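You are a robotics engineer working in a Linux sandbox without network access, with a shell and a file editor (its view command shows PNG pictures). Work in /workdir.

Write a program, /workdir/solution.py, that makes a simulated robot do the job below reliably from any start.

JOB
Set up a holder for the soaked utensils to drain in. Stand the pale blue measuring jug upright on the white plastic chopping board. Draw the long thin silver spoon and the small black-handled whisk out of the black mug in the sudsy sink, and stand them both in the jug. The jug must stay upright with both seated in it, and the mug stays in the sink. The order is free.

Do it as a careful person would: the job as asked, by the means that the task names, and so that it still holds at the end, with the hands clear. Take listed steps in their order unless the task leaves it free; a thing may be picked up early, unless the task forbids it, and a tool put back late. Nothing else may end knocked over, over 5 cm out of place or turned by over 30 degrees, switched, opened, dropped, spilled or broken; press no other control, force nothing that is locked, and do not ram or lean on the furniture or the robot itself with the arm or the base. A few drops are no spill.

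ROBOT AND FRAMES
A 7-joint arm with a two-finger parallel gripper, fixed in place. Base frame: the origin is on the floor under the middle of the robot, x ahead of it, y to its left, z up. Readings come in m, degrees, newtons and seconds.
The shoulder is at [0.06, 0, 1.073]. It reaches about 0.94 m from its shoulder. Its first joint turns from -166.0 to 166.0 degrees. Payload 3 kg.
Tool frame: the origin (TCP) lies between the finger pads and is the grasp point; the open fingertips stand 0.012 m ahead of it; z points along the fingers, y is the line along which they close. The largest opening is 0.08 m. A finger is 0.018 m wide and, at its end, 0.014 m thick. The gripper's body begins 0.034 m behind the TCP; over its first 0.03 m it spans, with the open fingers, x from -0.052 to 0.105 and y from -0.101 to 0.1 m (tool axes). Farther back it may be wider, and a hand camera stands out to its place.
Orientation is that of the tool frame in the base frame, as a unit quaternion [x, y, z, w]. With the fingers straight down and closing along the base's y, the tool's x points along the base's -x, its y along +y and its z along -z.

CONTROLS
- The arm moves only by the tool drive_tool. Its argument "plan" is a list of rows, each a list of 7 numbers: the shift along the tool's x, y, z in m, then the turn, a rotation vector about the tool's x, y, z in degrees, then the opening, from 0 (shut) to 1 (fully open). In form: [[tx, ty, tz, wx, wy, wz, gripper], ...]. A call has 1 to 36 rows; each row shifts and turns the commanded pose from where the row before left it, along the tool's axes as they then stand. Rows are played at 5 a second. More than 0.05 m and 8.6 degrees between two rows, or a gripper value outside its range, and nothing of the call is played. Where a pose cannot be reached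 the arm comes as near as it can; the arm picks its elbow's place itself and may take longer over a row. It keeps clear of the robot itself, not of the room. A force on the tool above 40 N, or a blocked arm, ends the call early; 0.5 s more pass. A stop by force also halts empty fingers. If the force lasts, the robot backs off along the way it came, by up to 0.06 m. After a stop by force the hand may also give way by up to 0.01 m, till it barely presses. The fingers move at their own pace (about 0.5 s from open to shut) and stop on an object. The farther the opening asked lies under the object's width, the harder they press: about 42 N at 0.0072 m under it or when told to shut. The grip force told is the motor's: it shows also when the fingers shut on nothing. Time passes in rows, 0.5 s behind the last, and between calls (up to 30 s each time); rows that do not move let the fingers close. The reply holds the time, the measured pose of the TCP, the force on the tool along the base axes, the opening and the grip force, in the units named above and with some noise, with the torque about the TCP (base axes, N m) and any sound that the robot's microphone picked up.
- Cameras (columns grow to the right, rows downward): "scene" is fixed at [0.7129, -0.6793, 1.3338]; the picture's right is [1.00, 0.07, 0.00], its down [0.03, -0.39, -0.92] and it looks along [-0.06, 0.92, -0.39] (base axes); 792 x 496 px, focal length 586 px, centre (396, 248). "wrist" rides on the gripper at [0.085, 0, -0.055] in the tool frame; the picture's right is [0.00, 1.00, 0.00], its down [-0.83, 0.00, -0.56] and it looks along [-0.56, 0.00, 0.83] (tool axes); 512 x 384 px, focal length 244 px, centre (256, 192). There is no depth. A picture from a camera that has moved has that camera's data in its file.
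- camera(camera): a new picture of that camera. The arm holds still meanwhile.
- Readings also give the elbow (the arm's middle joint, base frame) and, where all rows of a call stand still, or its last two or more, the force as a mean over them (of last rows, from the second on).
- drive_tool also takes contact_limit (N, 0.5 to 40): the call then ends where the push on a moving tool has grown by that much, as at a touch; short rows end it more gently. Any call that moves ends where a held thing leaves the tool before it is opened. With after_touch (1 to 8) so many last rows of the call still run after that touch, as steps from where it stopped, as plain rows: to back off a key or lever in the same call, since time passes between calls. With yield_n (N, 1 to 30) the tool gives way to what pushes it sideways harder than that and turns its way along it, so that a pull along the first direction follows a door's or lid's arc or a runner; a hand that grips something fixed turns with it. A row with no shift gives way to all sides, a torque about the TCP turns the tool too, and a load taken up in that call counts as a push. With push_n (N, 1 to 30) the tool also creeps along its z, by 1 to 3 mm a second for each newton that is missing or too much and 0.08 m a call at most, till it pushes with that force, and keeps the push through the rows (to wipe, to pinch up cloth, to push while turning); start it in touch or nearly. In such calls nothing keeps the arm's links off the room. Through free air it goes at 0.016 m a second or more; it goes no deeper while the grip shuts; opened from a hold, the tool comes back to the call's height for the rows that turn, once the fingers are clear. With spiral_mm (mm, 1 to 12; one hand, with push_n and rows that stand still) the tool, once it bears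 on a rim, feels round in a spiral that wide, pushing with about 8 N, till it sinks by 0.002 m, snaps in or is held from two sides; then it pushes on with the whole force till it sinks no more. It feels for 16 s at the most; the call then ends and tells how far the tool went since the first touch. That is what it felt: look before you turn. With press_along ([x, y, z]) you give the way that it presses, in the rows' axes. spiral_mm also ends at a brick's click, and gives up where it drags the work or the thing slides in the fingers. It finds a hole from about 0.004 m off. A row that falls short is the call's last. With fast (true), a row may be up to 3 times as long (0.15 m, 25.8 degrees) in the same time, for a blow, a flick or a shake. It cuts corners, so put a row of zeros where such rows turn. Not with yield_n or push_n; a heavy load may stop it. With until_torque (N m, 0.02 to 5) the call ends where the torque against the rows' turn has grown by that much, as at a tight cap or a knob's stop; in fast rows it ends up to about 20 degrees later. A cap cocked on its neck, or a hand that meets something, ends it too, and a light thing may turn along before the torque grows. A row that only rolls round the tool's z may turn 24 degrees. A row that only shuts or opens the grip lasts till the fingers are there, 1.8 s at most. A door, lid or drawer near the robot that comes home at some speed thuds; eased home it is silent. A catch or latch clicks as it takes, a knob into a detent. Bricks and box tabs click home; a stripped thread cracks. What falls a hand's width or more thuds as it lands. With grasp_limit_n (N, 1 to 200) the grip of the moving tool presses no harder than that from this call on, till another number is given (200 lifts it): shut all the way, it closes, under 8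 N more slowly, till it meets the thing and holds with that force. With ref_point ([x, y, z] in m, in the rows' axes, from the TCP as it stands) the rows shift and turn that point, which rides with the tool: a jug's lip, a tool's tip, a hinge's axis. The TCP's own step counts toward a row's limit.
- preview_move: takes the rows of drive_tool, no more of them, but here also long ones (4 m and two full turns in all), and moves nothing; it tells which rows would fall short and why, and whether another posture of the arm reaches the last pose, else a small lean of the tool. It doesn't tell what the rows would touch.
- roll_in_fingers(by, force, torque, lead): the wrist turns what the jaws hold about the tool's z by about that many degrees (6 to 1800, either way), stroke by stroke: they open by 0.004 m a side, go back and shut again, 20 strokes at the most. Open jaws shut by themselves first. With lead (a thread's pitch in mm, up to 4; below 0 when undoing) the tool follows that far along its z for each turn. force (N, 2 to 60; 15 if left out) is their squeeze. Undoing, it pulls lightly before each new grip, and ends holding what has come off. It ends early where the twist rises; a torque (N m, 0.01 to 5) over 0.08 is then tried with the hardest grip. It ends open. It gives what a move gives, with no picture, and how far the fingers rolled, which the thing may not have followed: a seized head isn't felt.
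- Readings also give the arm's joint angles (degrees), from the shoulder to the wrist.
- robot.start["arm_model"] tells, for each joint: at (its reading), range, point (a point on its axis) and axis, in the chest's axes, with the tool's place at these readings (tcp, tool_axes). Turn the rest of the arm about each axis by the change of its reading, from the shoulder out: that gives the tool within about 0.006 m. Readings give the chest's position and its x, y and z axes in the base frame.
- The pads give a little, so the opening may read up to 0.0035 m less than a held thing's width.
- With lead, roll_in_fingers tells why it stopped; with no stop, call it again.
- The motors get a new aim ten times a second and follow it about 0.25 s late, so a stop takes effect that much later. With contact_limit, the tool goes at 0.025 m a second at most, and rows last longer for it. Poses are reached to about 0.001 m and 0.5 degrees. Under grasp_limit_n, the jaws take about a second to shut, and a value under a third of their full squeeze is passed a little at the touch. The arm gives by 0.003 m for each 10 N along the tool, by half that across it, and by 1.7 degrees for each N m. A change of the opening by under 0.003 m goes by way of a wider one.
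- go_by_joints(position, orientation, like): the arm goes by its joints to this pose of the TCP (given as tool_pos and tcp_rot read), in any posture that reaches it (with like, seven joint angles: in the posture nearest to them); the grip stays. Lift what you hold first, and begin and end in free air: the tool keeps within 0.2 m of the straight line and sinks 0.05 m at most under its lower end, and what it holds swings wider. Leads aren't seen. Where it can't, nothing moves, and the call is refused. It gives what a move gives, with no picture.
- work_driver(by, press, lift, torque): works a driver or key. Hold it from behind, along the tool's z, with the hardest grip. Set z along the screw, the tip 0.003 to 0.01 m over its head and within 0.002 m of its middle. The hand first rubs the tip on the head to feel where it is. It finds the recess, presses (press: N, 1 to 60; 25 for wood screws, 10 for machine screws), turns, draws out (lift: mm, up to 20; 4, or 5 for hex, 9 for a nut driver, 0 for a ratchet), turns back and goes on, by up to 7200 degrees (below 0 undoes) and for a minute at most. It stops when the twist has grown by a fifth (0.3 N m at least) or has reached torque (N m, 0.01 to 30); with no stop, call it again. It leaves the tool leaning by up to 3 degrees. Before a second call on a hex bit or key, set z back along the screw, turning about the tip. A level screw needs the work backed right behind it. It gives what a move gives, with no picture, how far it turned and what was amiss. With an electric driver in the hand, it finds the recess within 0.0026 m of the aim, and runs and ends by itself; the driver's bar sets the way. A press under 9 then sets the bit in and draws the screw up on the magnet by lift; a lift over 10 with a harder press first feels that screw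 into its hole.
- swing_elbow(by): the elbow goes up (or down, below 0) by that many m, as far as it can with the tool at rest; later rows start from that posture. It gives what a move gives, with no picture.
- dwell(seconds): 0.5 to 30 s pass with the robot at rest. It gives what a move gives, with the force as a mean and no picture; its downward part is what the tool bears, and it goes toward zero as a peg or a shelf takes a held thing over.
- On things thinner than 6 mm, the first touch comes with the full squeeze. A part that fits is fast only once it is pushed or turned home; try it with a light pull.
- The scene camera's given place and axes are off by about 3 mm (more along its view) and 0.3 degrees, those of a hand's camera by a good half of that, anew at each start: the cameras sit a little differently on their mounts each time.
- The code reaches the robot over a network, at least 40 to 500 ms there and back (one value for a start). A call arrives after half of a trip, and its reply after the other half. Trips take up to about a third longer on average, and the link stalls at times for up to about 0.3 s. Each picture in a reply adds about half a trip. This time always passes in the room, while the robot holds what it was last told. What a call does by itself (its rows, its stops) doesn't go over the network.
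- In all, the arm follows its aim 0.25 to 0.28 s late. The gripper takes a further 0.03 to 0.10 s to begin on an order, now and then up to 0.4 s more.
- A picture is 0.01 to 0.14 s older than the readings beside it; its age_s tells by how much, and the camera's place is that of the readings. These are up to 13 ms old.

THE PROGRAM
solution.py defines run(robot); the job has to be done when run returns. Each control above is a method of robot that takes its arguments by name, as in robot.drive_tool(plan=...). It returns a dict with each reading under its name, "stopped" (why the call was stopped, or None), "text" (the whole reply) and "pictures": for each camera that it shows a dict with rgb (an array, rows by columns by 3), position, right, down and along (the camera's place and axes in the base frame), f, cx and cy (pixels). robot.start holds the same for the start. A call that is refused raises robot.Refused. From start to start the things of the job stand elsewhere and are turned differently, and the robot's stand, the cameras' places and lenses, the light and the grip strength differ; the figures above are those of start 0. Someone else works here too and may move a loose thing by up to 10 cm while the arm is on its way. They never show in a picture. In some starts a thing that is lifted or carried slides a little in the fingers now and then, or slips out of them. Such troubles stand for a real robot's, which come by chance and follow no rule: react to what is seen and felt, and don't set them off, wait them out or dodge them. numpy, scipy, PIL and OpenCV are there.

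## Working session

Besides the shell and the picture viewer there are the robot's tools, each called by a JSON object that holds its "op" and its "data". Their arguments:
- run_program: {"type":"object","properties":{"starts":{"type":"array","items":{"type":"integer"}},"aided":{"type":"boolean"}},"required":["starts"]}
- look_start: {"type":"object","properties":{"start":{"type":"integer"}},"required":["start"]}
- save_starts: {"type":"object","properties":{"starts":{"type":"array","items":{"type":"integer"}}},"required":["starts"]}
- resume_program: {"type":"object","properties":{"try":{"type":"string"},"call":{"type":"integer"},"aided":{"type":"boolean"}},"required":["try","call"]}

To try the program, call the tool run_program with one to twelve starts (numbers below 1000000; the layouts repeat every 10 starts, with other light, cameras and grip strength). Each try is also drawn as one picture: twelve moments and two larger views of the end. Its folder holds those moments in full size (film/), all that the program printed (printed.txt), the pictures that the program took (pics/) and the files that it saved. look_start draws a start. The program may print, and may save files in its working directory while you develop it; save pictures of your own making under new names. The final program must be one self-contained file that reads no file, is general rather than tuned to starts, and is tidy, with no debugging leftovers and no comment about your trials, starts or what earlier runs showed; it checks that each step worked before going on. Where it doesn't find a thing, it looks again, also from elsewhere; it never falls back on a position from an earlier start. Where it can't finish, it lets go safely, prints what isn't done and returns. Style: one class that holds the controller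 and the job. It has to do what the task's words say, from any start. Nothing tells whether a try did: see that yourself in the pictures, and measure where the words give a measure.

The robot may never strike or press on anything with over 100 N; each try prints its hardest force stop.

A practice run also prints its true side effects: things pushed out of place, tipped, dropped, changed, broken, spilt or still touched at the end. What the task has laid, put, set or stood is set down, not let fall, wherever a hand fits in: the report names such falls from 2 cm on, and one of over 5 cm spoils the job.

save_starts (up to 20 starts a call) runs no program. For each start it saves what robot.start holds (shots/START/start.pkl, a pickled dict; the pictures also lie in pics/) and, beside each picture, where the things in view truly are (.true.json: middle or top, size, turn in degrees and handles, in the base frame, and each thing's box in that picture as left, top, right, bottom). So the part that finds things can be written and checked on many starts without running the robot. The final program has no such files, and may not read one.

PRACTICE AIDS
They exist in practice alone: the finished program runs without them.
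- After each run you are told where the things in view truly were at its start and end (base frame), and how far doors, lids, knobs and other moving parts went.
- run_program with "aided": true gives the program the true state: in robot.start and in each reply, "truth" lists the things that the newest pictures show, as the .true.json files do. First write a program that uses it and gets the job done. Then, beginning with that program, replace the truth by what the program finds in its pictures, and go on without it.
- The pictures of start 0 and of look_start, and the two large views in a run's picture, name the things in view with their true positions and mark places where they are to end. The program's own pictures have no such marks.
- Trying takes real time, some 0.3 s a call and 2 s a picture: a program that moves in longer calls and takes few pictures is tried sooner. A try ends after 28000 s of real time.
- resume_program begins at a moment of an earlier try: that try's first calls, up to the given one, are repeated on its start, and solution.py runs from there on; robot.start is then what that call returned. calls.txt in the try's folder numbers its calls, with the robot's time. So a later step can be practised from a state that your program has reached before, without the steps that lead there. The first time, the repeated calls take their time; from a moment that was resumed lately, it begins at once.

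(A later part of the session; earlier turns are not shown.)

{"op": "run_program", "data": {"starts": [200,201,202,203,204,205,206,207,208,209,210,211], "aided": false}}

```text
start 200: the program ran to its end; ended at 212 s after 111 calls; force stops 0; side effects: none; picture: runs/039_start200/film.png
truly, at the start (base frame, m): measuring jug middle [0.519, 0.529, 0.972], turned 37.0 degrees; plastic board middle [0.5, 0.235, 0.905], turned 103.0 degrees; long spoon middle [0.907, -0.096, 0.87], turned -158.0 degrees; small whisk middle [0.863, -0.128, 0.845], turned 84.0 degrees
truly, at the end (base frame, m): measuring jug middle [0.511, 0.241, 0.983], turned 16.0 degrees; plastic board middle [0.5, 0.235, 0.905], turned 103.0 degrees; long spoon middle [0.512, 0.192, 1.039], turned 97.0 degrees; small whisk middle [0.5, 0.276, 1.016], turned -89.0 degrees
truly, parts that move: hot tap turns from 0 (shut) to 80 (open) degrees: 0 at the start, 0 to 0 on the way, 0 at the end; tap spout turns from -50 (shut) to 50 (open) degrees: 50 at the start, 50 to 50 on the way, 50 at the end; cold tap turns from 0 (shut) to 80 (open) degrees: 0 at the start, 0 to 0 on the way, 0 at the end
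Done: the jug stands on the board with the whisk and the spoon in it.

start 201: the program ran to its end; ended at 217 s after 105 calls; force stops 0; side effects: none; picture: runs/039_start201/film.png
truly, at the start (base frame, m): measuring jug middle [0.41, 0.748, 0.972], turned 121.0 degrees; plastic board middle [0.416, 0.314, 0.905], turned 88.0 degrees; long spoon middle [0.857, -0.096, 0.87], turned -158.0 degrees; jug top [0.418, 0.735, 0.904], turned 121.0 degrees; small whisk middle [0.813, -0.128, 0.845], turned 84.0 degrees; sponge middle [0.68, 0.135, 0.916]
truly, at the end (base frame, m): measuring jug middle [0.414, 0.326, 0.983], turned 96.0 degrees; plastic board middle [0.416, 0.314, 0.905], turned 88.0 degrees; long spoon middle [0.416, 0.344, 1.022], turned -59.0 degrees; jug top [0.415, 0.312, 0.915], turned 96.0 degrees; small whisk middle [0.407, 0.322, 1.003], turned -67.0 degrees
truly, parts that move: hot tap turns from 0 (shut) to 80 (open) degrees: 0 at the start, 0 to 0 on the way, 0 at the end; tap spout turns from -50 (shut) to 50 (open) degrees: 50 at the start, 50 to 50 on the way, 50 at the end; cold tap turns from 0 (shut) to 80 (open) degrees: 0 at the start, 0 to 0 on the way, 0 at the end
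Done: the jug stands on the board with the whisk and the spoon in it.

start 202: the program ran to its end; ended at 192 s after 108 calls; force stops 0; side effects: none; picture: runs/039_start202/film.png
truly, at the start (base frame, m): measuring jug middle [0.495, 0.605, 0.972], turned -21.0 degrees; plastic board middle [0.499, 0.216, 0.905], turned 180.0 degrees; long spoon middle [0.907, -0.096, 0.87], turned -158.0 degrees; small whisk middle [0.863, -0.129, 0.845], turned 84.0 degrees
truly, at the end (base frame, m): measuring jug middle [0.508, 0.203, 0.983], turned -49.0 degrees; plastic board middle [0.499, 0.216, 0.905], turned 180.0 degrees; long spoon middle [0.475, 0.24, 1.015], turned -55.0 degrees; small whisk middle [0.5, 0.251, 1.015], turned -96.0 degrees
truly, parts that move: top kitchen drawer slides from 0 (shut) to 475 (open) mm: 0 at the start, 0 to 0 on the way, 0 at the end; second kitchen drawer slides from 0 (shut) to 475 (open) mm: 0 at the start, 0 to 0 on the way, 0 at the end; hot tap turns from 0 (shut) to 80 (open) degrees: 0 at the start, 0 to 0 on the way, 0 at the end; tap spout turns from -50 (shut) to 50 (open) degrees: 50 at the start, 50 to 50 on the way, 50 at the end; cold tap turns from 0 (shut) to 80 (open) degrees: 0 at the start, 0 to 0 on the way, 0 at the end; spray bottle trigger turns from 0 (shut) to 20 (open) degrees: -0 at the start, -0 to -0 on the way, -0 at the end
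Done: the jug stands on the board with the whisk and the spoon in it.

start 203: the program ran to its end; ended at 307 s after 140 calls; force stops 0; side effects: none; picture: runs/039_start203/film.png
truly, at the start (base frame, m): measuring jug middle [0.392, 0.8, 0.972], turned 142.0 degrees; plastic board middle [0.43, 0.44, 0.905], turned -90.0 degrees; long spoon middle [0.807, 0.154, 0.87], turned -158.0 degrees; small whisk middle [0.763, 0.121, 0.845], turned 84.0 degrees; sponge middle [0.63, 0.385, 0.916]; scouring pad middle [0.645, 0.505, 0.905]
truly, at the end (base frame, m): measuring jug middle [0.412, 0.459, 0.983], turned 127.0 degrees; plastic board middle [0.43, 0.44, 0.905], turned -90.0 degrees; long spoon middle [0.458, 0.399, 1.038], turned 102.0 degrees; small whisk middle [0.408, 0.484, 1.016], turned -70.0 degrees; sponge middle [0.63, 0.385, 0.916]
truly, parts that move: top kitchen drawer slides from 0 (shut) to 475 (open) mm: 0 at the start, 0 to 0 on the way, 0 at the end; hot tap turns from 0 (shut) to 80 (open) degrees: 0 at the start, 0 to 0 on the way, 0 at the end; tap spout turns from -50 (shut) to 50 (open) degrees: 50 at the start, 50 to 50 on the way, 50 at the end; cold tap turns from 0 (shut) to 80 (open) degrees: 0 at the start, 0 to 0 on the way, 0 at the end; spray bottle trigger turns from 0 (shut) to 20 (open) degrees: -0 at the start, -0 to -0 on the way, -0 at the end
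Looking again, as the whisk has slipped out of the fingers.
Done: the jug stands on the board with the whisk and the spoon in it.

start 204: the program ran to its end; ended at 227 s after 135 calls; force stops 0; side effects: none; picture: runs/039_start204/film.png
truly, at the start (base frame, m): measuring jug middle [0.341, 0.752, 0.972], turned -2.0 degrees; plastic board middle [0.343, 0.552, 0.905], turned -177.0 degrees; long spoon middle [0.757, 0.204, 0.87], turned -158.0 degrees; small whisk middle [0.713, 0.172, 0.845], turned 84.0 degrees; sponge middle [0.58, 0.435, 0.916]; scouring pad middle [0.595, 0.555, 0.905]
truly, at the end (base frame, m): measuring jug middle [0.36, 0.55, 0.983], turned -11.0 degrees; plastic board middle [0.343, 0.552, 0.905], turned -177.0 degrees; long spoon middle [0.376, 0.509, 1.04], turned 103.0 degrees; small whisk middle [0.323, 0.586, 1.016], turned -53.0 degrees
truly, parts that move: top kitchen drawer slides from 0 (shut) to 475 (open) mm: 0 at the start, 0 to 0 on the way, 0 at the end; hot tap turns from 0 (shut) to 80 (open) degrees: 0 at the start, 0 to 0 on the way, 0 at the end; tap spout turns from -50 (shut) to 50 (open) degrees: 50 at the start, 50 to 50 on the way, 50 at the end; cold tap turns from 0 (shut) to 80 (open) degrees: 0 at the start, 0 to 0 on the way, 0 at the end; spray bottle trigger turns from 0 (shut) to 20 (open) degrees: -0 at the start, -0 to -0 on the way, -0 at the end
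Looking again, as the jug seems to have been moved.
Done: the jug stands on the board with the whisk and the spoon in it.

start 205: the program ran to its end; ended at 238 s after 146 calls; force stops 0; side effects: none; picture: runs/039_start205/film.png
truly, at the start (base frame, m): measuring jug middle [0.497, 0.506, 0.972], turned 94.0 degrees; plastic board middle [0.532, 0.231, 0.905], turned -97.0 degrees; long spoon middle [0.907, -0.096, 0.87], turned -158.0 degrees; small whisk middle [0.863, -0.129, 0.845], turned 84.0 degrees; sponge middle [0.73, 0.135, 0.916]; scouring pad middle [0.745, 0.255, 0.905]
truly, at the end (base frame, m): measuring jug middle [0.525, 0.244, 0.983], turned 101.0 degrees; plastic board middle [0.532, 0.23, 0.905], turned -97.0 degrees; long spoon middle [0.567, 0.193, 1.041], turned 125.0 degrees; small whisk middle [0.53, 0.267, 1.015], turned -94.0 degrees; sponge middle [0.73, 0.135, 0.916]
truly, parts that move: top kitchen drawer slides from 0 (shut) to 475 (open) mm: 0 at the start, 0 to 0 on the way, 0 at the end; hot tap turns from 0 (shut) to 80 (open) degrees: 0 at the start, 0 to 0 on the way, 0 at the end; tap spout turns from -50 (shut) to 50 (open) degrees: 50 at the start, 50 to 50 on the way, 50 at the end; cold tap turns from 0 (shut) to 80 (open) degrees: 0 at the start, 0 to 0 on the way, 0 at the end
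Looking again, as the jug has slipped out of the fingers.
Looking again, as the jug seems to have been moved.
Done: the jug stands on the board with the whisk and the spoon in it.

start 206: the program ran to its end; ended at 216 s after 128 calls; force stops 0; side effects: none; picture: runs/039_start206/film.png
truly, at the start (base frame, m): measuring jug middle [0.408, 0.574, 0.972], turned -94.0 degrees; plastic board middle [0.435, 0.178, 0.905], turned 93.0 degrees; long spoon middle [0.857, -0.146, 0.87], turned -158.0 degrees; small whisk middle [0.813, -0.179, 0.845], turned 84.0 degrees; sponge middle [0.68, 0.085, 0.916]; scouring pad middle [0.695, 0.205, 0.905]
truly, at the end (base frame, m): measuring jug middle [0.429, 0.165, 0.983], turned -120.0 degrees; plastic board middle [0.435, 0.178, 0.905], turned 93.0 degrees; long spoon middle [0.469, 0.137, 1.04], turned 94.0 degrees; small whisk middle [0.441, 0.219, 1.016], turned -94.0 degrees
truly, parts that move: top kitchen drawer slides from 0 (shut) to 475 (open) mm: 0 at the start, 0 to 0 on the way, 0 at the end; second kitchen drawer slides from 0 (shut) to 475 (open) mm: 0 at the start, 0 to 0 on the way, 0 at the end; hot tap turns from 0 (shut) to 80 (open) degrees: 0 at the start, 0 to 0 on the way, 0 at the end; tap spout turns from -50 (shut) to 50 (open) degrees: 50 at the start, 50 to 50 on the way, 50 at the end; cold tap turns from 0 (shut) to 80 (open) degrees: 0 at the start, 0 to 0 on the way, 0 at the end; spray bottle trigger turns from 0 (shut) to 20 (open) degrees: -0 at the start, -0 to -0 on the way, -0 at the end
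Looking again, as the jug seems to have been moved.
Done: the jug stands on the board with the whisk and the spoon in it.

start 207: the program ran to its end; ended at 268 s after 147 calls; force stops 0; side effects: none; picture: runs/039_start207/film.png
truly, at the start (base frame, m): measuring jug middle [0.782, 0.035, 0.972], turned 154.0 degrees; plastic board middle [0.476, -0.199, 0.905], turned -124.0 degrees; long spoon middle [0.538, -0.745, 0.87], turned 157.0 degrees; small whisk middle [0.484, -0.736, 0.845], turned 39.0 degrees; sponge middle [0.576, -0.456, 0.916]; scouring pad middle [0.672, -0.382, 0.905]
truly, at the end (base frame, m): measuring jug middle [0.464, -0.182, 0.983], turned 126.0 degrees; plastic board middle [0.476, -0.199, 0.905], turned -124.0 degrees; long spoon middle [0.468, -0.243, 1.041], turned 85.0 degrees; small whisk middle [0.451, -0.183, 1.009], turned -31.0 degrees
truly, parts that move: top kitchen drawer slides from 0 (shut) to 475 (open) mm: 0 at the start, 0 to 0 on the way, 0 at the end; hot tap turns from 0 (shut) to 80 (open) degrees: 0 at the start, 0 to 0 on the way, 0 at the end; tap spout turns from -50 (shut) to 50 (open) degrees: 50 at the start, 50 to 50 on the way, 50 at the end; cold tap turns from 0 (shut) to 80 (open) degrees: 0 at the start, 0 to 0 on the way, 0 at the end; spray bottle trigger turns from 0 (shut) to 20 (open) degrees: -0 at the start, -0 to -0 on the way, -0 at the end
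Looking again, as the jug seems to have been moved.
Done: the jug stands on the board with the whisk and the spoon in it.

start 208: the program ran to its end; ended at 294 s after 162 calls; force stops 0; side effects: none; picture: runs/039_start208/film.png
truly, at the start (base frame, m): measuring jug middle [0.816, 0.079, 0.972], turned 61.0 degrees; plastic board middle [0.581, -0.146, 0.905], turned 38.0 degrees; long spoon middle [0.609, -0.674, 0.87], turned 157.0 degrees; small whisk middle [0.555, -0.666, 0.845], turned 39.0 degrees; sponge middle [0.647, -0.385, 0.916]
truly, at the end (base frame, m): measuring jug middle [0.593, -0.137, 0.983], turned 44.0 degrees; plastic board middle [0.581, -0.146, 0.905], turned 38.0 degrees; long spoon middle [0.555, -0.137, 1.019], turned -23.0 degrees; small whisk middle [0.609, -0.117, 1.016], turned -122.0 degrees
truly, parts that move: hot tap turns from 0 (shut) to 80 (open) degrees: 0 at the start, 0 to 0 on the way, 0 at the end; tap spout turns from -50 (shut) to 50 (open) degrees: 50 at the start, 50 to 50 on the way, 50 at the end; cold tap turns from 0 (shut) to 80 (open) degrees: 0 at the start, 0 to 0 on the way, 0 at the end
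Looking again, as the jug seems to have been moved.
Looking again, as the jug seems to have been moved.
Looking again, as the spoon does not go into the jug.
Looking again, as the spoon has slipped out of the fingers.
Done: the jug stands on the board with the whisk and the spoon in it.

start 209: the program ran to its end; ended at 205 s after 113 calls; force stops 0; side effects: none; picture: runs/039_start209/film.png
truly, at the start (base frame, m): measuring jug middle [-0.002, 0.745, 0.972], turned 141.0 degrees; plastic board middle [0.174, 0.492, 0.905], turned -50.0 degrees; long spoon middle [0.674, 0.539, 0.87], turned -113.0 degrees; small whisk middle [0.666, 0.484, 0.845], turned 129.0 degrees; scouring pad middle [0.311, 0.672, 0.905]; top kitchen drawer middle [0.132, 0.677, 0.777], slid to 0.0 (shut 0.0, open 0.475); sponge middle [0.385, 0.576, 0.916]
truly, at the end (base frame, m): measuring jug middle [0.166, 0.503, 0.983], turned 122.0 degrees; plastic board middle [0.174, 0.492, 0.905], turned -50.0 degrees; long spoon middle [0.226, 0.507, 1.041], turned -156.0 degrees; small whisk middle [0.146, 0.516, 1.015], turned -43.0 degrees
truly, parts that move: top kitchen drawer slides from 0 (shut) to 475 (open) mm: 0 at the start, 0 to 0 on the way, 0 at the end; hot tap turns from 0 (shut) to 80 (open) degrees: 0 at the start, 0 to 0 on the way, 0 at the end; tap spout turns from -50 (shut) to 50 (open) degrees: 50 at the start, 50 to 50 on the way, 50 at the end; cold tap turns from 0 (shut) to 80 (open) degrees: 0 at the start, 0 to 0 on the way, 0 at the end
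Done: the jug stands on the board with the whisk and the spoon in it.

start 210: the program ran to its end; ended at 211 s after 110 calls; force stops 0; side effects: none; picture: runs/039_start210/film.png
truly, at the start (base frame, m): measuring jug middle [0.519, 0.529, 0.972], turned 37.0 degrees; plastic board middle [0.5, 0.235, 0.905], turned 103.0 degrees; long spoon middle [0.907, -0.096, 0.87], turned -158.0 degrees; small whisk middle [0.863, -0.128, 0.845], turned 84.0 degrees
truly, at the end (base frame, m): measuring jug middle [0.514, 0.236, 0.983], turned 17.0 degrees; plastic board middle [0.5, 0.235, 0.905], turned 103.0 degrees; long spoon middle [0.517, 0.183, 1.04], turned 86.0 degrees; small whisk middle [0.504, 0.269, 1.015], turned -90.0 degrees
truly, parts that move: top kitchen drawer slides from 0 (shut) to 475 (open) mm: 0 at the start, 0 to 0 on the way, 0 at the end; second kitchen drawer slides from 0 (shut) to 475 (open) mm: 0 at the start, 0 to 0 on the way, 0 at the end; hot tap turns from 0 (shut) to 80 (open) degrees: 0 at the start, 0 to 0 on the way, 0 at the end; tap spout turns from -50 (shut) to 50 (open) degrees: 50 at the start, 50 to 50 on the way, 50 at the end; cold tap turns from 0 (shut) to 80 (open) degrees: 0 at the start, 0 to 0 on the way, 0 at the end; spray bottle trigger turns from 0 (shut) to 20 (open) degrees: -0 at the start, -0 to -0 on the way, -0 at the end
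Done: the jug stands on the board with the whisk and the spoon in it.

start 211: the program ran to its end; ended at 224 s after 112 calls; force stops 0; side effects: none; picture: runs/039_start211/film.png
truly, at the start (base frame, m): measuring jug middle [0.41, 0.748, 0.972], turned 121.0 degrees; plastic board middle [0.416, 0.314, 0.905], turned 88.0 degrees; long spoon middle [0.857, -0.096, 0.87], turned -158.0 degrees; small whisk middle [0.813, -0.128, 0.845], turned 84.0 degrees; sponge middle [0.68, 0.135, 0.916]; scouring pad middle [0.695, 0.255, 0.905]
truly, at the end (base frame, m): measuring jug middle [0.412, 0.33, 0.983], turned 101.0 degrees; plastic board middle [0.416, 0.314, 0.905], turned 88.0 degrees; long spoon middle [0.428, 0.264, 1.032], turned 90.0 degrees; small whisk middle [0.407, 0.355, 1.016], turned -78.0 degrees
truly, parts that move: top kitchen drawer slides from 0 (shut) to 475 (open) mm: 0 at the start, 0 to 0 on the way, 0 at the end; hot tap turns from 0 (shut) to 80 (open) degrees: 0 at the start, 0 to 0 on the way, 0 at the end; tap spout turns from -50 (shut) to 50 (open) degrees: 50 at the start, 50 to 50 on the way, 50 at the end; cold tap turns from 0 (shut) to 80 (open) degrees: 0 at the start, 0 to 0 on the way, 0 at the end; spray bottle trigger turns from 0 (shut) to 20 (open) degrees: -0 at the start, -0 to -0 on the way, -0 at the end
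Done: the jug stands on the board with the whisk and the spoon in it.
```

```bash
cd /workdir; sed -n 420,800p solution.py
```

```text
        end = ends[np.argmax(np.cumsum(profile - 0.5 * profile[:15].mean()))]
        tip = feet[0] + axis * 0.5 * (end + length)
        return {"foot": tip - axis * length, "axis": axis, "tip": tip, "score": score}

    def find_fallen(self, view, before, name, middle):
        """Where a handle with a head at one end lies newly on the counter, likeliest near where it left the hand."""
        shape, pitch, fits = UTENSILS[name], 0.006, []
        offsets, spots = np.arange(-0.38, 0.38, 0.002), np.arange(0.0, 0.76, pitch)
        to_middle = shape["length"] - shape["handle"] / 2
        for axis in level(np.arange(0, 180, 2.0)):
            feet = middle + UP * 0.008 + np.outer(offsets, np.cross(UP, axis)) - axis * 0.38
            points = feet[:, None] + axis * spots[:, None]
            (new, old), free = self.rod_evidence([view, before], name, feet, np.tile(axis, (len(feet), 1)), spots)
            gain = np.maximum(new - cv2.dilate(old, np.ones((5, 1), np.uint8)), 0) * free[1]
            handle = cv2.blur(gain, (round(shape["handle"] / pitch), 1), borderType=cv2.BORDER_CONSTANT)
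            change = np.abs(read(view, "light", points)[0] - read(before, "light", points)[0]) * free.min(0)
            head = cv2.blur(np.tanh(change / 0.3), (6, 9))
            near = 1 / (1 + (np.linalg.norm((points - self.left_hand_at[name])[..., :2], axis=2) / 0.33) ** 4)
            for sense in (1, -1):
                scores = near * handle * (0.5 + np.roll(head, sense * round((to_middle - 0.025) / pitch), 1))
                best = np.unravel_index(np.argmax(scores), scores.shape)
                fits.append({"foot": points[best] - sense * axis * to_middle, "axis": sense * axis, "score": scores[best]})
        return max(fits, key=lambda fit: fit["score"])

    def find_lying(self, views, name, rough):
        """The utensil that lies about there, fitted sideways and in height."""
        length, side = UTENSILS[name]["length"], np.cross(UP, rough["axis"])
        spots = np.linspace(0.122, length - 0.012, 24)

        def lines(rows):
            low, high = (rough["foot"] + rough["axis"] * s + side * rows[:, k:k + 1] + UP * rows[:, k + 1:k + 2]
                         for k, s in ((0, 0.11), (2, length)))
            return low - unit(high - low) * 0.11, unit(high - low)

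        def flat_score(rows, slack=0.0):
            return self.rod_score(views, name, *lines(rows), spots, slack) - 60.0 * (rows[:, 1] - rows[:, 3]) ** 2

        sideways, upward = np.arange(-0.012, 0.0121, 0.003), np.arange(-0.006, 0.05, 0.008)
        rows = np.stack(np.meshgrid(sideways, upward, sideways, upward), -1).reshape(-1, 4)
        best, score = climb(flat_score, rows[np.argmax(flat_score(rows, 0.001))], [0.002] * 4, 2)
        fit = self.fit_tip(views, name, *lines(best[None]), score)
        return self.fit_tip(views, name, fit["foot"][None], fit["axis"][None], score)

    def measure_held(self, view, backgrounds):
        """The angle between the fingers and the held utensil, from what is new in the scene camera's picture."""
        (pos, axes), angle = self.pose, self.held["angle"]
        if abs(unit(pos - view["position"]) @ axes[:, 1]) < 0.55:
            return angle
        change = np.array(view["colours"]) - np.array([background["colours"] for background in backgrounds])
        change = np.linalg.norm(change - np.median(change, (2, 3), keepdims=True), axis=1).min(0)
        angles = angle + np.arange(-24.0, 24.1, 0.5)
        rods = np.outer(np.sin(np.radians(angles)), axes[:, 0]) + np.outer(np.cos(np.radians(angles)), axes[:, 2])
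        uv, _ = project(view, pos + rods[:, None] * np.linspace(0.025, self.held["reach"] - 0.03, 60)[:, None])
        run = uv[:, -1] - uv[:, 0]
        normal = unit(np.stack([run[:, 1], -run[:, 0]], 1))[:, None, None]
        lines = uv[:, None] + normal * np.arange(-9.0, 9.1, 0.5)[:, None, None]
        ridge = sample(change, lines) - np.maximum(sample(change, lines + 8 * normal), sample(change, lines - 8 * normal))
        scores = np.tanh(np.maximum(ridge, 0) / 0.3).mean(2).max(1)
        near_best = angles[scores > scores.max() - 0.08]
        if scores.max() > 0.5 and np.ptp(near_best) < 14 and np.linalg.norm(run, axis=1).min() > 45:
            return float(near_best.mean())
        return angle

    # ------------------------------------------------------------------ reach and clearance

    @staticmethod
    def wrist_distance(pos, axes):
        """How far from the shoulder the wrist has to be for this pose of the tool."""
        to_shoulder = SHOULDER - pos + HAND_LENGTH * axes[:, 2]
        along = to_shoulder @ axes[:, 2]
        return float(np.hypot(along, np.linalg.norm(to_shoulder - along * axes[:, 2]) - WRIST_OFFSET))

    def in_reach(self, positions, axes):
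        return all(WRIST_NEAR <= self.wrist_distance(p, axes) <= WRIST_FAR for p in positions)

    @staticmethod
    def bearing(point):
        return heading_of(point - SHOULDER)

    @staticmethod
    def clearance(obstacles, positions, axes, opening, fingers=True):
        """The least distance between obstacle points and the hand, a set of boxes, at these positions."""
        w = opening / 2
        boxes = np.array([
            ((-0.021, 0.0, -0.050), (0.021, 0.101, -0.034)), ((-0.034, 0.0, -0.110), (0.034, 0.104, -0.050)),
            ((0.030, 0.0, -0.090), (0.112, 0.018, -0.040)), ((-0.054, 0.0, -0.085), (-0.030, 0.047, -0.040)),
            ((-0.055, 0.0, -0.260), (0.055, 0.060, -0.110)),
            ((-0.009, w, -0.012), (0.009, w + 0.014, 0.012)), ((-0.011, w + 0.006, -0.034), (0.011, w + 0.027, -0.016)),
        ])[:None if fingers else -2]
        local = ((obstacles[None] - np.array(positions)[:, None]) @ axes).reshape(-1, 1, 3)
        local[..., 1] = np.abs(local[..., 1])
        beyond = np.maximum(boxes[:, 0] - local, local - boxes[:, 1])
        return float((np.linalg.norm(np.maximum(beyond, 0), axis=2) + np.minimum(beyond.max(2), 0)).min())

    @staticmethod
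    def rod_points(utensil):
        return np.linspace(utensil["foot"], utensil["tip"], 36)

    def jug_points(self, jug):
        handle = jug["base"] + level(jug["handle"]) * JUG_HANDLE[:, :1] + UP * JUG_HANDLE[:, 1:]
        spout = jug["base"] + level(jug["handle"]) * JUG_SPOUT[:, :1] + UP * JUG_SPOUT[:, 1:]
        return np.vstack([self.jug_body(jug["base"])[48:], handle + UP * 0.005, spout])

    # ------------------------------------------------------------------ moving

    @property
    def pose(self):
        return np.array(self.state["tool_pos"]), Rotation.from_quat(self.state["tcp_rot"]).as_matrix()

    def follow(self, poses, **options):
        """Drive through these poses; returns why the arm stopped early, or None."""
        pos, axes = self.pose
        rows = []
        for next_pos, next_axes in poses:
            spin = Rotation.from_matrix(axes.T @ next_axes).as_rotvec(degrees=True)
            rows.append([float(x) for x in (*(axes.T @ (next_pos - pos)), *spin, self.opening / FULL_OPENING)])
            pos, axes = next_pos, next_axes
        for first in range(0, len(rows), 36):
            self.state = self.robot.drive_tool(plan=rows[first:first + 36], **options)
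            self.check_grip()
            if self.state["stopped"]:
                return self.state["stopped"]
        return None

    def path(self, waypoints, step):
        """Short steps from the present pose through the waypoints, bent round the robot's column."""
        poses, (pos, axes) = [], self.pose
        for goal, goal_axes in waypoints:
            a, b = self.bearing(pos), self.bearing(goal)
            near, far = turn(UP, -a) @ (pos - SHOULDER), turn(UP, -b) @ (goal - SHOULDER)
            spin = Rotation.from_matrix((turn(UP, -a) @ axes).T @ turn(UP, -b) @ goal_axes).as_rotvec()
            distance = np.hypot(np.linalg.norm(far - near), np.radians(b - a) * max(near[0], far[0]))
            count = int(np.ceil(max(distance / step, (np.degrees(np.linalg.norm(spin)) + abs(b - a)) / 7.5, 1)))
            for t in np.linspace(0, 1, count + 1)[1:]:
                swing = turn(UP, a + t * (b - a))
                poses.append((SHOULDER + swing @ (near + t * (far - near)),
                              swing @ turn(UP, -a) @ axes @ Rotation.from_rotvec(t * spin).as_matrix()))
            pos, axes = goal, goal_axes
        return poses

    def move(self, *waypoints, step=0.04):
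        """Move through free air."""
        stopped = self.follow(self.path(waypoints, step))
        if stopped:
            raise Setback(f"the arm was stopped ({stopped})")
        if np.linalg.norm(self.pose[0] - waypoints[-1][0]) > 0.03:
            raise Setback("the arm did not get there")

    def settle(self, pos, axes):
        """Take out what is left of the last move's error."""
        for _ in range(2):
            if np.linalg.norm(self.pose[0] - pos) > 0.0015:
                self.move((pos, axes), step=0.01)
        if np.linalg.norm(self.pose[0] - pos) > 0.008:
            raise Setback("the hand did not get to its place")

    def feel(self, pos, axes, limit, step):
        """Move slowly to a pose; returns whether something was touched on the way."""
        return self.follow(self.path([(pos, axes)], step), contact_limit=limit) is not None

    def within_reach(self, pos, axes):
        """This position, drawn in toward the robot as far as the arm's length asks."""
        for _ in range(80):
            if self.wrist_distance(pos, axes) <= WRIST_FAR:
                break
            pos = pos - level(self.bearing(pos)) * 0.005
        return pos

    def travel(self, pos, axes, height=TRANSIT_Z):
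        """Go up, across above everything, and down to a pose, with the elbow high."""
        start, start_axes = self.pose
        waypoints = []
        if np.linalg.norm((pos - start)[:2]) > 0.25:
            if start[2] < height - 0.01:
                waypoints.append((self.within_reach(np.r_[start[:2], height], start_axes), start_axes))
            if pos[2] < height - 0.01:
                waypoints.append((self.within_reach(np.r_[pos[:2], height], axes), axes))
        self.move(*waypoints, (pos, axes))
        if abs(self.state["joint angles"][2]) > 25:
            self.state = self.robot.swing_elbow(by=0.3)

    def glide(self, pos, axes):
        """Move along a straight line, starting and ending gently."""
        start, start_axes = self.pose
        spin = Rotation.from_matrix(start_axes.T @ axes).as_rotvec()
        count = int(np.ceil(1.5 * max(np.linalg.norm(pos - start) / 0.025, np.degrees(np.linalg.norm(spin)) / 7.5, 1)))
        t = np.linspace(0, 1, count + 1)[1:]
        stopped = self.follow([(start + s * (pos - start), start_axes @ Rotation.from_rotvec(s * spin).as_matrix())
                               for s in t * t * (3 - 2 * t)])
        if stopped:
            raise Setback(f"the arm was stopped ({stopped})")

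    def look_from(self, target, heading, back, height, lean):
        """A picture from a camera place `back` before the target along `heading` and `height` above it."""
        axes = hand_axes(heading, lean)
        pos = target - level(heading) * back + UP * height - axes @ CAMERA_IN_TOOL
        pos[2] = max(pos[2], CARRY_Z) if self.held else pos[2]
        self.travel(self.within_reach(pos, axes), axes)
        return self.look()

    # ------------------------------------------------------------------ holding

    def set_fingers(self, opening, force=FIRM_GRIP):
        self.opening = opening
        self.state = self.robot.drive_tool(plan=[[0.0] * 6 + [opening / FULL_OPENING]], grasp_limit_n=force)

    def grip(self, name, opening):
        """Shut the fingers; returns whether they hold this thing, else opens them again."""
        self.set_fingers(0.0)
        narrowest, widest = HELD_WIDTHS[name]
        if narrowest < self.state["opening"] < widest:
            self.held = {"name": name}
            self.left_hand_at.pop(name, None)
        else:
            self.set_fingers(opening)
        return self.held is not None

    def note_empty_hand(self):
        """Remember where the held thing has left the hand; returns its name."""
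        name, self.held = self.held["name"], None
        self.left_hand_at[name] = self.pose[0]
        return name

    def check_grip(self):
        if self.held and self.state["opening"] < HELD_WIDTHS[self.held["name"]][0]:
            raise Setback(f"the {self.note_empty_hand()} has slipped out of the fingers")

    def release(self, opening, away):
        """Open the fingers and take them off what they held."""
        self.note_empty_hand()
        self.set_fingers(opening)
        pos, axes = self.pose
        self.move((pos + away, axes), step=0.015)

    def rise(self):
        """Go straight up, out of everything's way."""
        pos, axes = self.pose
        if pos[2] < TRANSIT_Z - 0.02:
            self.follow(self.path([(self.within_reach(np.r_[pos[:2], TRANSIT_Z], axes), axes)], 0.04))
        self.opening = self.opening if self.held else FULL_OPENING

    def hop(self, heading, out, up, lean=0.0, elbow_up=True):
        """Go by the joints to a pose `out` from the shoulder and `up` above it; returns whether a way was found."""
        posture = {"like": [heading, -15, 0, 90, 0, 105, 0]} if elbow_up else {}
        try:
            self.state = self.robot.go_by_joints(
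                position=(SHOULDER + level(heading) * out + UP * up).tolist(),
                orientation=Rotation.from_matrix(hand_axes(heading, lean)).as_quat().tolist(), **posture)
        except self.robot.Refused:
            return False
        self.check_grip()
        return True

    def straighten(self):
        """Go to a high pose with the elbow up; an arm that is behind the pole on its stand goes over its shoulder."""
        heading = float(np.clip(self.bearing(self.pose[0]), -50, 70))
        for _ in range(8):
            if self.hop(heading, 0.42, 0.29):
                return
            if self.bearing(self.pose[0]) > 90 and not self.held:
                self.hop(160.0, 0.42, 0.29, elbow_up=False)
                self.hop(heading, 0.07, 0.63, lean=55.0)

    def recover(self):
        """Get out from among the things after a setback."""
        if self.held and self.held["name"] == "jug":
            self.set_jug_down()
        self.rise()
        self.straighten()

    # ------------------------------------------------------------------ looking round

    def survey(self):
        """Find whichever of the jug, the board and the mug is not known, from high over the counter."""
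        places = grid(SHOULDER * (1, 1, 0), 1.0, 0.012)
        distance = np.linalg.norm(places[:, :2] - SHOULDER[:2], axis=1)
        places = places[(distance > 0.22) & (distance < 1.0) & (places[:, 0] > -0.35)]
        for headings, back in (((-35, 20, 75), 0.66), ((95, 50, 0, -60), 0.56)):
            views = [self.look_from(np.r_[SHOULDER[:2], COUNTER_Z] + level(h), h, back, 0.52, -8) for h in headings]
            self.jug = self.jug or if_sure(self.find_jug(views, places + UP * (COUNTER_Z + BOARD_Z) / 2), 0.3)
            if self.jug:
                views = [self.hide(view, self.jug_body(self.jug["base"], 0.005)) for view in views]
            self.board = self.board or if_sure(self.find_board(views, places + UP * BOARD_Z), 0.65)
            self.mug = self.mug or if_sure(self.find_mug(views, places + UP * MUG_RIM_Z), 0.27)
            if self.jug and self.board and self.mug:
                return
        raise Setback("the jug, the board or the mug is not to be seen")

    def on_board(self, base, margin):
        offset = turn(UP, -self.board["heading"]) @ (base - self.board["top"])
        return abs(offset[0]) < BOARD_LENGTH / 2 - margin and abs(offset[1]) < BOARD_WIDTH / 2 - margin

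    def jug_placed(self):
        return bool(self.jug and self.board and self.on_board(self.jug["base"], JUG_FOOT_R + 0.008))

    def look_at_board(self):
        top = self.board["top"]
        view = self.look_from(top, self.bearing(top), 0.09, 0.42, -10)
        view = self.hide(view, self.jug_body(self.jug["base"], 0.005))
        self.board = if_sure(self.find_board([view], grid(top, 0.15, 0.012)), 0.6)
        if not self.board:
            raise Setback("the board is not where it was")

    def look_at_jug(self, sides):
        """Fit the jug to close pictures from these sides; returns the views."""
        for _ in range(3):
            base = self.jug["base"]
            views = [self.look_from(base, self.bearing(base) + side, 0.19, 0.36, 14) for side in sides]
            height = BOARD_Z if self.on_board(base, 0.0) else COUNTER_Z
            jug = self.find_jug(views, grid(np.r_[base[:2], height], 0.15, 0.012))
            last = if_sure(self.find_jug(views[-1:], grid(jug["base"], 0.15, 0.012)), 0.2) or jug
            if last["score"] < 0.2:
                break
            moved = np.linalg.norm(last["base"] - jug["base"]) > 0.008 or np.linalg.norm(jug["base"] - base) > 0.05
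            self.jug = last if moved else jug
            if not moved:
                return views
        self.jug = None
        raise Setback("the jug is not standing where it was")

    def check_jug(self, view, tolerance):
        """Stop if this view shows the jug away from its place, unless closer looks have twice found it still there."""
        base = self.jug["base"]
        jug = self.find_jug([view], grid(base, 0.12, 0.012))
        moved = np.linalg.norm(jug["base"] - base) > (tolerance if jug["score"] > 0.25 else tolerance + 0.012)
        if moved and sum(np.linalg.norm(base - spot) < 0.006 for spot in self.doubted) < 2:
            self.doubted.append(base)
            raise Setback("the jug seems to have been moved")

    def look_at_mug(self, sides):
        """Fit the mug to close pictures from above and from these sides; returns the views."""
        for _ in range(3):
            rim = self.mug["rim"]
            heading = self.bearing(rim)
            views = [self.look_from(rim, heading, 0.2, 0.33, 8)]
            mug = self.find_mug(views, grid(rim, 0.14, 0.01))
            rim = np.r_[mug["rim"][:2], rim[2]]
            if mug["score"] < 0.4:
                break
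            views += [self.look_from(rim, heading + side, 0.15, 0.205, 28) for side in sides]
            self.mug = self.find_mug(views, grid(rim, 0.03, 0.01))
            if self.mug["score"] > 0.5:
                return views
        self.mug = None
        raise Setback("the mug is not where it was")

    def look_over_counter(self, middle):
        return self.look_from(middle, self.bearing(middle), 0.10, 0.50, -12)

    def mug_as_vessel(self):
        return {"rim": self.mug["rim"], "radius": MUG_RIM_R - 0.002, "floor": MUG_RIM_R - 0.009,
                "depth": MUG_DEPTH, "rests": [], "sure": SURE_IN_SINK}

    def sink_as_vessel(self):
        """The sink round the mug, where a fallen utensil may lean on anything."""
        rim = np.r_[self.mug["rim"][:2], COUNTER_Z + 0.01]
        return {"rim": rim, "radius": 0.13, "floor": 0.10, "depth": rim[2] - self.mug["rim"][2] + MUG_DEPTH,
                "rests": disc(rim, 0.125, 0.005), "sure": SURE_IN_SINK}

    def jug_as_vessel(self):
        rim = self.jug["base"] + UP * JUG_HEIGHT
        spout = [rim - level(self.jug["handle"] + a) * (JUG_RIM_R + d) for a in range(-10, 11, 4) for d in (-0.002, 0.002, 0.006)]
        return {"rim": rim, "radius": JUG_RIM_R - 0.002, "floor": JUG_FOOT_R - 0.006,
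                "depth": JUG_HEIGHT - JUG_FLOOR, "rests": spout, "sure": SURE_IN_JUG}

    def standing_in(self, views, vessel, names):
        """Those of these utensils that are seen to stand in the vessel."""
        found = {}
        for name in (name for name in UTENSILS if name in names):
            utensil = self.find_standing(views, name, vessel)
            if utensil["score"] > vessel["sure"][name]:
                found[name] = utensil
                views = [self.hide(view, self.rod_points(utensil)[10:], 0.019) for view in views]
        return found

    def inspect(self):
        """See where the board and the jug are, and which of the utensils that left the hand nearby stand in the jug."""
        self.in_jug = {}
        self.look_at_board()
        expected = {name for name, spot in self.left_hand_at.items()
                    if name in UTENSILS and np.linalg.norm((spot - self.jug["base"])[:2]) < 0.35}
```

```bash
cd /workdir; sed -n 800,1129p solution.py
```

```text
                    if name in UTENSILS and np.linalg.norm((spot - self.jug["base"])[:2]) < 0.35}
        for sides in ((32, 0, -32), (-70, -45, -15), (15, 45, 70)):
            views = self.look_at_jug(sides)
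            self.in_jug = {**self.standing_in(views, self.jug_as_vessel(), expected), **self.in_jug}
            if expected <= set(self.in_jug):
                return

    # ------------------------------------------------------------------ the jug

    def plan_jug_grasp(self):
        """A pinch on the rim, away from handle and spout, with the hand as upright as reach allows."""
        base, obstacles, options = self.jug["base"], self.jug_points(self.jug), []
        taper = np.degrees(np.arctan((JUG_RIM_R - JUG_FOOT_R) / JUG_HEIGHT))
        for swing in range(-60, 61, 10):
            heading = self.bearing(base) + swing
            for side in (90, -90):
                from_handle = abs(wrap(heading + side - self.jug["handle"]))
                if not 40 <= from_handle <= 130:
                    continue
                wall = turn(level(heading + side + 90), taper) @ UP
                pos = base + level(heading + side) * (JUG_RIM_R - 0.001) + UP * JUG_HEIGHT - wall * 0.016
                for lean in range(0, 56, 5):
                    axes = hand_axes(heading, lean, wall)
                    if self.in_reach([pos, pos + UP * 0.06], axes):
                        room = self.clearance(obstacles, [pos], axes, 0.04, fingers=False)
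                        for utensil in self.in_jug.values():
                            way = [pos + UP * z for z in (0.0, 0.03, 0.06, 0.09)]
                            room = min(room, self.clearance(self.rod_points(utensil), way, axes, 0.04) - 0.008)
                        cost = lean + 0.15 * abs(swing) + 0.1 * abs(from_handle - 80) + 3000 * max(0.012 - room, 0)
                        options.append((cost, pos, axes))
                        break
        if not options:
            raise Setback("the jug is out of reach")
        return min(options, key=lambda option: option[0])[1:]

    def move_jug(self):
        """Pinch the jug's rim, carry it low over the counter and stand it on the middle of the board."""
        base = self.jug["base"]
        pos, axes = self.plan_jug_grasp()
        self.opening = 0.04
        self.travel(pos + UP * 0.07, axes)
        for height in (0.07, 0.04):
            self.settle(pos + UP * height, axes)
            self.check_jug(self.look(), 0.009)
        if self.feel(pos, axes, 4.0, 0.005):
            raise Setback("the fingers met something at the jug's rim")
        if not self.grip("jug", 0.04):
            raise Setback("the fingers missed the jug's rim")
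        pos, axes = self.pose
        self.move((pos + UP * (BOARD_Z + JUG_LIFT - base[2]), axes), step=0.01)
        goal, spin = self.board["top"], self.bearing(self.board["top"]) - self.bearing(base)
        down, down_axes = goal + turn(UP, spin) @ (pos - base), turn(UP, spin) @ axes
        self.glide(down + UP * JUG_LIFT, down_axes)
        self.jug = dict(self.jug, base=goal, handle=self.jug["handle"] + spin)
        self.set_jug_down()

    def set_jug_down(self):
        pos, axes = self.pose
        self.feel(np.r_[pos[:2], COUNTER_Z + JUG_HEIGHT - 0.025], axes, 3.0, 0.002)
        self.release(0.03, UP * 0.05)

    # ------------------------------------------------------------------ the utensils

    def plan_draw(self, name, utensil, others):
        """A grasp square to the handle that keeps the hand off the other utensil and what is round the mug."""
        shape, rim = UTENSILS[name], self.mug["rim"]
        ground = np.r_[rim[:2], COUNTER_Z + 0.008]
        around = np.vstack([ground + level(np.arange(0, 360, 6.0)) * r for r in np.arange(MUG_FREE_R, 0.23, 0.016)])
        obstacles = np.vstack([around, rim + level(np.arange(0, 360, 15.0)) * MUG_RIM_R])
        pos = utensil["tip"] - utensil["axis"] * shape["hold"]
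        options = []
        for swing in range(-75, 76, 5):
            for lean in range(30, 81, 5):
                axes = hand_axes(self.bearing(pos) + swing, lean, utensil["axis"])
                back = -axes[:, 2]
                way = [pos + back * 0.05 + UP * 0.04, pos + back * 0.05, pos + back * 0.025, pos, pos + UP * 0.04]
                if not self.in_reach([pos, pos + UP * 0.12], axes):
                    continue
                room = min(self.clearance(obstacles, [pos], axes, shape["open"]), 0.02)
                for other in others:
                    room = min(room, self.clearance(self.rod_points(other), way, axes, shape["open"]) - 0.009)
                spare = min(WRIST_FAR - self.wrist_distance(pos, axes), 0.02)
                options.append((room + 0.15 * spare - 5e-5 * lean - 2e-5 * abs(swing), pos, axes, lean))
        if not options:
            raise Setback(f"the {name} is out of reach")
        return max(options, key=lambda option: option[0])[1:]

    def draw(self, name, utensil, others):
        """Draw a utensil out of the mug."""
        shape = UTENSILS[name]
        pos, axes, lean = self.plan_draw(name, utensil, others)
        ready = pos - axes[:, 2] * 0.05
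        self.opening = shape["open"]
        self.move((np.r_[ready[:2], max(ready[2], 1.06)], axes), (ready, axes), step=0.025)
        self.settle(ready, axes)
        touched = self.feel(pos, axes, 3.5, 0.005)
        if touched or not self.grip(name, shape["open"]):
            self.move((ready, axes), step=0.015)
            raise Setback(f"the fingers did not get round the {name}")
        self.held.update(angle=float(lean), reach=shape["length"] - shape["hold"], source=self.pose)
        if self.feel(pos + UP * 0.115, axes, 8.0, 0.005):
            self.put_back()
            raise Setback(f"the {name} caught on something")
        self.move((self.within_reach(pos + UP * 0.21, axes), axes), step=0.025)

    def search_counter(self, name):
        """The utensil, if it has fallen and lies between the mug and the jug."""
        middle, before = self.counter_before[name]
        view = self.look_over_counter(middle)
        for other in self.in_jug.values():
            view = self.hide(view, self.rod_points(other), 0.03)
        rough = if_sure(self.find_fallen(view, before, name, middle), 0.22)
        if not rough:
            return None
        spot = rough["foot"] + rough["axis"] * 0.7 * UTENSILS[name]["length"]
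        views = [self.look_from(spot + np.cross(UP, rough["axis"]) * side, self.bearing(spot), 0.08, 0.33, -8)
                 for side in (0.09, 0.0, -0.09)]
        utensil = self.find_lying([dict(view, earlier=before) for view in views], name, rough)
        from_mug = np.linalg.norm((self.rod_points(utensil) - self.mug["rim"])[:, :2], axis=1).min()
        return if_sure(utensil, SURE_ON_COUNTER) if utensil["tip"][2] > COUNTER_Z - 0.02 and from_mug > MUG_RIM_R + 0.02 else None

    def plan_pick(self, name, utensil):
        """A grasp from above on a lying utensil, as near its tip as the arm reaches, away from spots that failed."""
        obstacles = np.vstack([self.jug_points(self.jug), *(self.rod_points(other) for other in self.in_jug.values())])
        options = []
        for reach in np.arange(0.06, UTENSILS[name]["length"] - 0.027, 0.005):
            pos = utensil["foot"] + utensil["axis"] * reach
            pos[2] = max(pos[2] + 0.002, COUNTER_Z + 0.011)
            way = [pos + UP * z for z in (0.0, 0.05, 0.1)]
            for heading in heading_of(utensil["axis"]) + np.array([0.0, 180.0]):
                swing = abs(wrap(heading - self.bearing(pos)))
                for lean in (0, 6, 12):
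                    axes = hand_axes(heading, lean)
                    if swing < 100 and self.in_reach(way, axes) and self.clearance(obstacles, way, axes, 0.03) > 0.008:
                        merit = sum(min(np.linalg.norm(pos - spot), 0.03) for spot in self.failed_picks)
                        merit += 0.035 * (reach >= SHORTEST_REACH) + 0.1 * reach - 3e-4 * lean - 1e-5 * swing
                        options.append((merit, pos, axes, reach))
        if not options:
            raise Setback(f"the {name} lies where the hand cannot get at it")
        return max(options, key=lambda option: option[0])[1:]

    def pick_up(self, name, utensil):
        """Take up a lying utensil; one that cannot be held near its tip is first laid nearer the robot."""
        pos, axes, reach = self.plan_pick(name, utensil)
        self.opening = 2 * UTENSILS[name]["radius"] + 0.016
        self.travel(pos + UP * 0.1, axes)
        self.settle(pos + UP * 0.1, axes)
        if self.feel(pos, axes, 3.0, 0.004):
            self.move((self.pose[0] + UP * 0.0005, axes))
        if self.pose[0][2] > pos[2] + 0.014 or not self.grip(name, self.opening):
            self.failed_picks.append(pos)
            raise Setback(f"the fingers did not get round the {name}")
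        self.held.update(angle=32.0 if axes[:, 0] @ utensil["axis"] < 0 else 18.0, reach=reach, source=self.pose)
        if reach >= SHORTEST_REACH:
            return self.swing_upright()
        nearer = np.r_[pos[:2], COUNTER_Z + 0.011] - level(self.bearing(pos)) * (SHORTEST_REACH + 0.04 - reach)
        self.move((pos + UP * 0.04, axes), (np.r_[nearer[:2], pos[2] + 0.04], axes), step=0.01)
        self.feel(nearer, axes, 2.0, 0.002)
        self.release(2 * UTENSILS[name]["radius"] + 0.016, UP * 0.05)
        raise Setback(f"the {name} has been laid nearer")

    def swing_upright(self):
        """Raise the lightly held handle till the utensil hangs from it, then hold it firmly."""
        self.set_fingers(0.0, LIGHT_GRIP)
        pos, axes = self.pose
        top = self.within_reach(pos + UP * (self.held["reach"] + 0.07), axes)
        self.move((top, axes), (top, hand_axes(heading_of(-axes[:, 0]), 35)), step=0.012)
        self.set_fingers(0.0)
        self.check_grip()

    def fetch(self, name):
        """Take a utensil from the mug or, if it has fallen, from the counter or from the sink beside the mug."""
        self.tries[name] += 1
        fallen = name in self.left_hand_at
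        if fallen:
            lying = self.search_counter(name)
            if lying:
                return self.pick_up(name, lying)
        else:
            middle = np.r_[(self.mug["rim"] + self.jug["base"])[:2] / 2, COUNTER_Z]
            self.counter_before[name] = (middle, self.look_over_counter(middle))
        for sides in ((42, 0, -42), (-22, 22)):
            views = self.look_at_mug(sides)
            earlier = self.mug_before.setdefault(sides, views)
            standing = self.standing_in(views, self.mug_as_vessel(), set(UTENSILS) - set(self.in_jug))
            if fallen and name not in standing and earlier is not views:
                views = [dict(view, earlier=old) for view, old in zip(views, earlier)]
                standing.update(self.standing_in(views, self.sink_as_vessel(), {name}))
            if name in standing:
                return self.draw(name, standing.pop(name), list(standing.values()))
        self.tries[name] += 2
        raise Setback(f"the {name} is not to be seen")

    def put_back(self):
        """Lower the held utensil to where it was taken from, and let go."""
        (pos, axes), name = self.held["source"], self.held["name"]
        if np.linalg.norm((self.pose[0] - pos)[:2]) > 0.02:
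            self.travel(self.within_reach(pos + UP * 0.21, axes), axes)
            self.move((pos + UP * 0.13, axes), step=0.02)
        self.feel(pos, axes, 3.5, 0.005)
        self.release(UTENSILS[name]["open"], -axes[:, 2] * 0.05)

    def plan_seat(self, blocked):
        """Where to stand the held utensil in the jug: leaning on the rim, clear of the other and of blocked spots."""
        shape, vessel = UTENSILS[self.held["name"]], self.jug_as_vessel()
        rim, jug_points = vessel["rim"], self.jug_points(self.jug)
        others = [self.rod_points(other) for other in self.in_jug.values()]
        options = []
        for way in range(-120, 121, 15):
            heading = self.bearing(rim) + way
            for ahead, side in ((0.012, 0.0), (0.024, 0.0), (0.0, 0.0), (0.006, 0.02), (0.006, -0.02), (-0.018, 0.0)):
                foot = rim - UP * vessel["depth"] + level(heading) * ahead + level(heading + 90) * side
                rest = np.sqrt((vessel["radius"] - shape["radius"] - 0.009) ** 2 - side ** 2)
                axis = unit(rim + level(heading) * rest + level(heading + 90) * side - foot)
                pos = foot + axis * self.held["reach"]
                swept = np.vstack([np.linspace(foot, pos, 20) + UP * z for z in np.arange(0, 0.2, 0.015)])
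                merit = -0.25 * np.hypot(ahead - 0.008, side) - (0.0 if others else 2e-4 * abs(way - 60))
                merit += sum(min(np.linalg.norm(foot - spot), 0.03) for spot in blocked)
                for other in others:
                    merit += min(np.linalg.norm(swept[:, None] - other, axis=2).min(), 0.034)
                    merit += 0.05 * min(np.linalg.norm(pos - other[-1]), 0.11)
                for swing in range(-30, 76, 15):
                    axes = hand_axes(self.bearing(rim) + swing, self.held["angle"], axis)
                    if not self.in_reach([pos, pos + UP * 0.18], axes):
                        continue
                    room = self.clearance(jug_points, [pos], axes, shape["open"])
                    for other in others:
                        room = min(room, self.clearance(other, [pos], axes, shape["open"]) - 0.009)
                    ease = min(self.wrist_distance(pos, axes), WRIST_EASY)
                    options.append((merit + 2 * min(room, 0.018) + 0.15 * ease - 4e-5 * abs(swing), pos, axes, foot))
        if not options:
            raise Setback("the jug is out of reach")
        return max(options, key=lambda option: option[0])[1:]

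    def carry(self, pos, axes):
        """Take the held utensil high over this place at the jug, its foot passing above whatever stands there."""
        start, base = self.pose[0], self.jug["base"]
        tops = [base[2] + JUG_HEIGHT + 0.04] + [other["tip"][2] + 0.02 for other in self.in_jug.values()]
        over = np.r_[pos[:2], max(tops) + self.held["reach"]]
        if np.linalg.norm((start - base)[:2]) > 0.3:
            first = (over + np.r_[unit((start - over)[:2]) * 0.16, 0.0], axes)
        else:
            first = (np.r_[start[:2], over[2]], self.pose[1])
        self.move(first, (over, axes), step=0.03)

    def show_held(self, pos, axes, backgrounds):
        """Hold the utensil over the jug with the hand side-on to the scene camera, and see how both stand."""
        above = pos + UP * (JUG_HEIGHT + 0.04)
        sight = unit(above - backgrounds[0]["position"])
        turned = [hand_axes(self.bearing(pos) + swing, self.held["angle"]) for swing in range(75, -31, -15)]
        options = [axes] + [option for option in turned if self.in_reach([above], option)]
        self.carry(pos, max(options, key=lambda option: min(abs(sight @ option[:, 1]), 0.85)))
        view = self.look("scene")
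        self.check_jug(view, 0.027)
        self.held["angle"] = self.measure_held(view, backgrounds)

    def seat(self):
        """Lower the held utensil into the jug till its foot stands on the floor, and let go."""
        name, blocked = self.held["name"], []
        backgrounds = [self.make_view(self.robot.start["pictures"]["scene"]), self.look("scene")]
        for _ in range(5):
            self.show_held(*self.plan_seat(blocked)[:2], backgrounds)
            pos, axes, foot = self.plan_seat(blocked)
            above = pos + UP * (JUG_HEIGHT + 0.04)
            self.carry(pos, axes)
            self.settle(above, axes)
            if self.feel(pos + UP * 0.03, axes, 2.5, 0.005):
                blocked.append(foot)
                self.move((above, axes), step=0.02)
                continue
            self.feel(pos - UP * 0.03, axes, 2.5, 0.002)
            self.release(UTENSILS[name]["open"], unit(unit(pos - foot) - axes[:, 2]) * 0.06)
            return
        raise Setback(f"the {name} does not go into the jug")

    # ------------------------------------------------------------------ the job

    def undone(self):
        """What is left to do, by the last look."""
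        left = [] if self.jug_placed() else ["the jug is not standing on the board"]
        return left + [f"the {name} is not standing in the jug" for name in UTENSILS if name not in self.in_jug]

    def advance(self):
        """Look at how things stand and take the next step; returns whether there was one to take."""
        if not (self.jug and self.board and self.mug):
            self.survey()
        self.inspect()
        wanted = [name for name in UTENSILS if name not in self.in_jug and self.tries[name] < TRIES]
        if self.held:
            self.seat()
        elif not self.jug_placed():
            self.move_jug()
        elif wanted:
            self.fetch(min(wanted, key=lambda name: self.tries[name] // 3))
            self.seat()
        else:
            return False
        return True

    def let_go(self):
        """Put down whatever is still held, and take the hand clear."""
        for _ in range(3):
            try:
                if self.held and self.held["name"] == "jug":
                    self.set_jug_down()
                elif self.held:
                    self.put_back()
                self.rise()
                return
            except (Setback, self.robot.Refused) as trouble:
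                print(f"Letting go was held up, as {trouble}.")

    def run(self):
        prepare = self.straighten
        for _ in range(ROUNDS):
            try:
                prepare()
                if not self.advance():
                    break
                prepare = self.rise
            except (Setback, self.robot.Refused) as trouble:
                print(f"Looking again, as {trouble}.")
                prepare = self.recover
        self.let_go()
        left = self.undone()
        print(f"Not done: {'; '.join(left)}." if left else "Done: the jug stands on the board with the whisk and the spoon in it.")


def run(robot):
    DrainHolderJob(robot).run()
```

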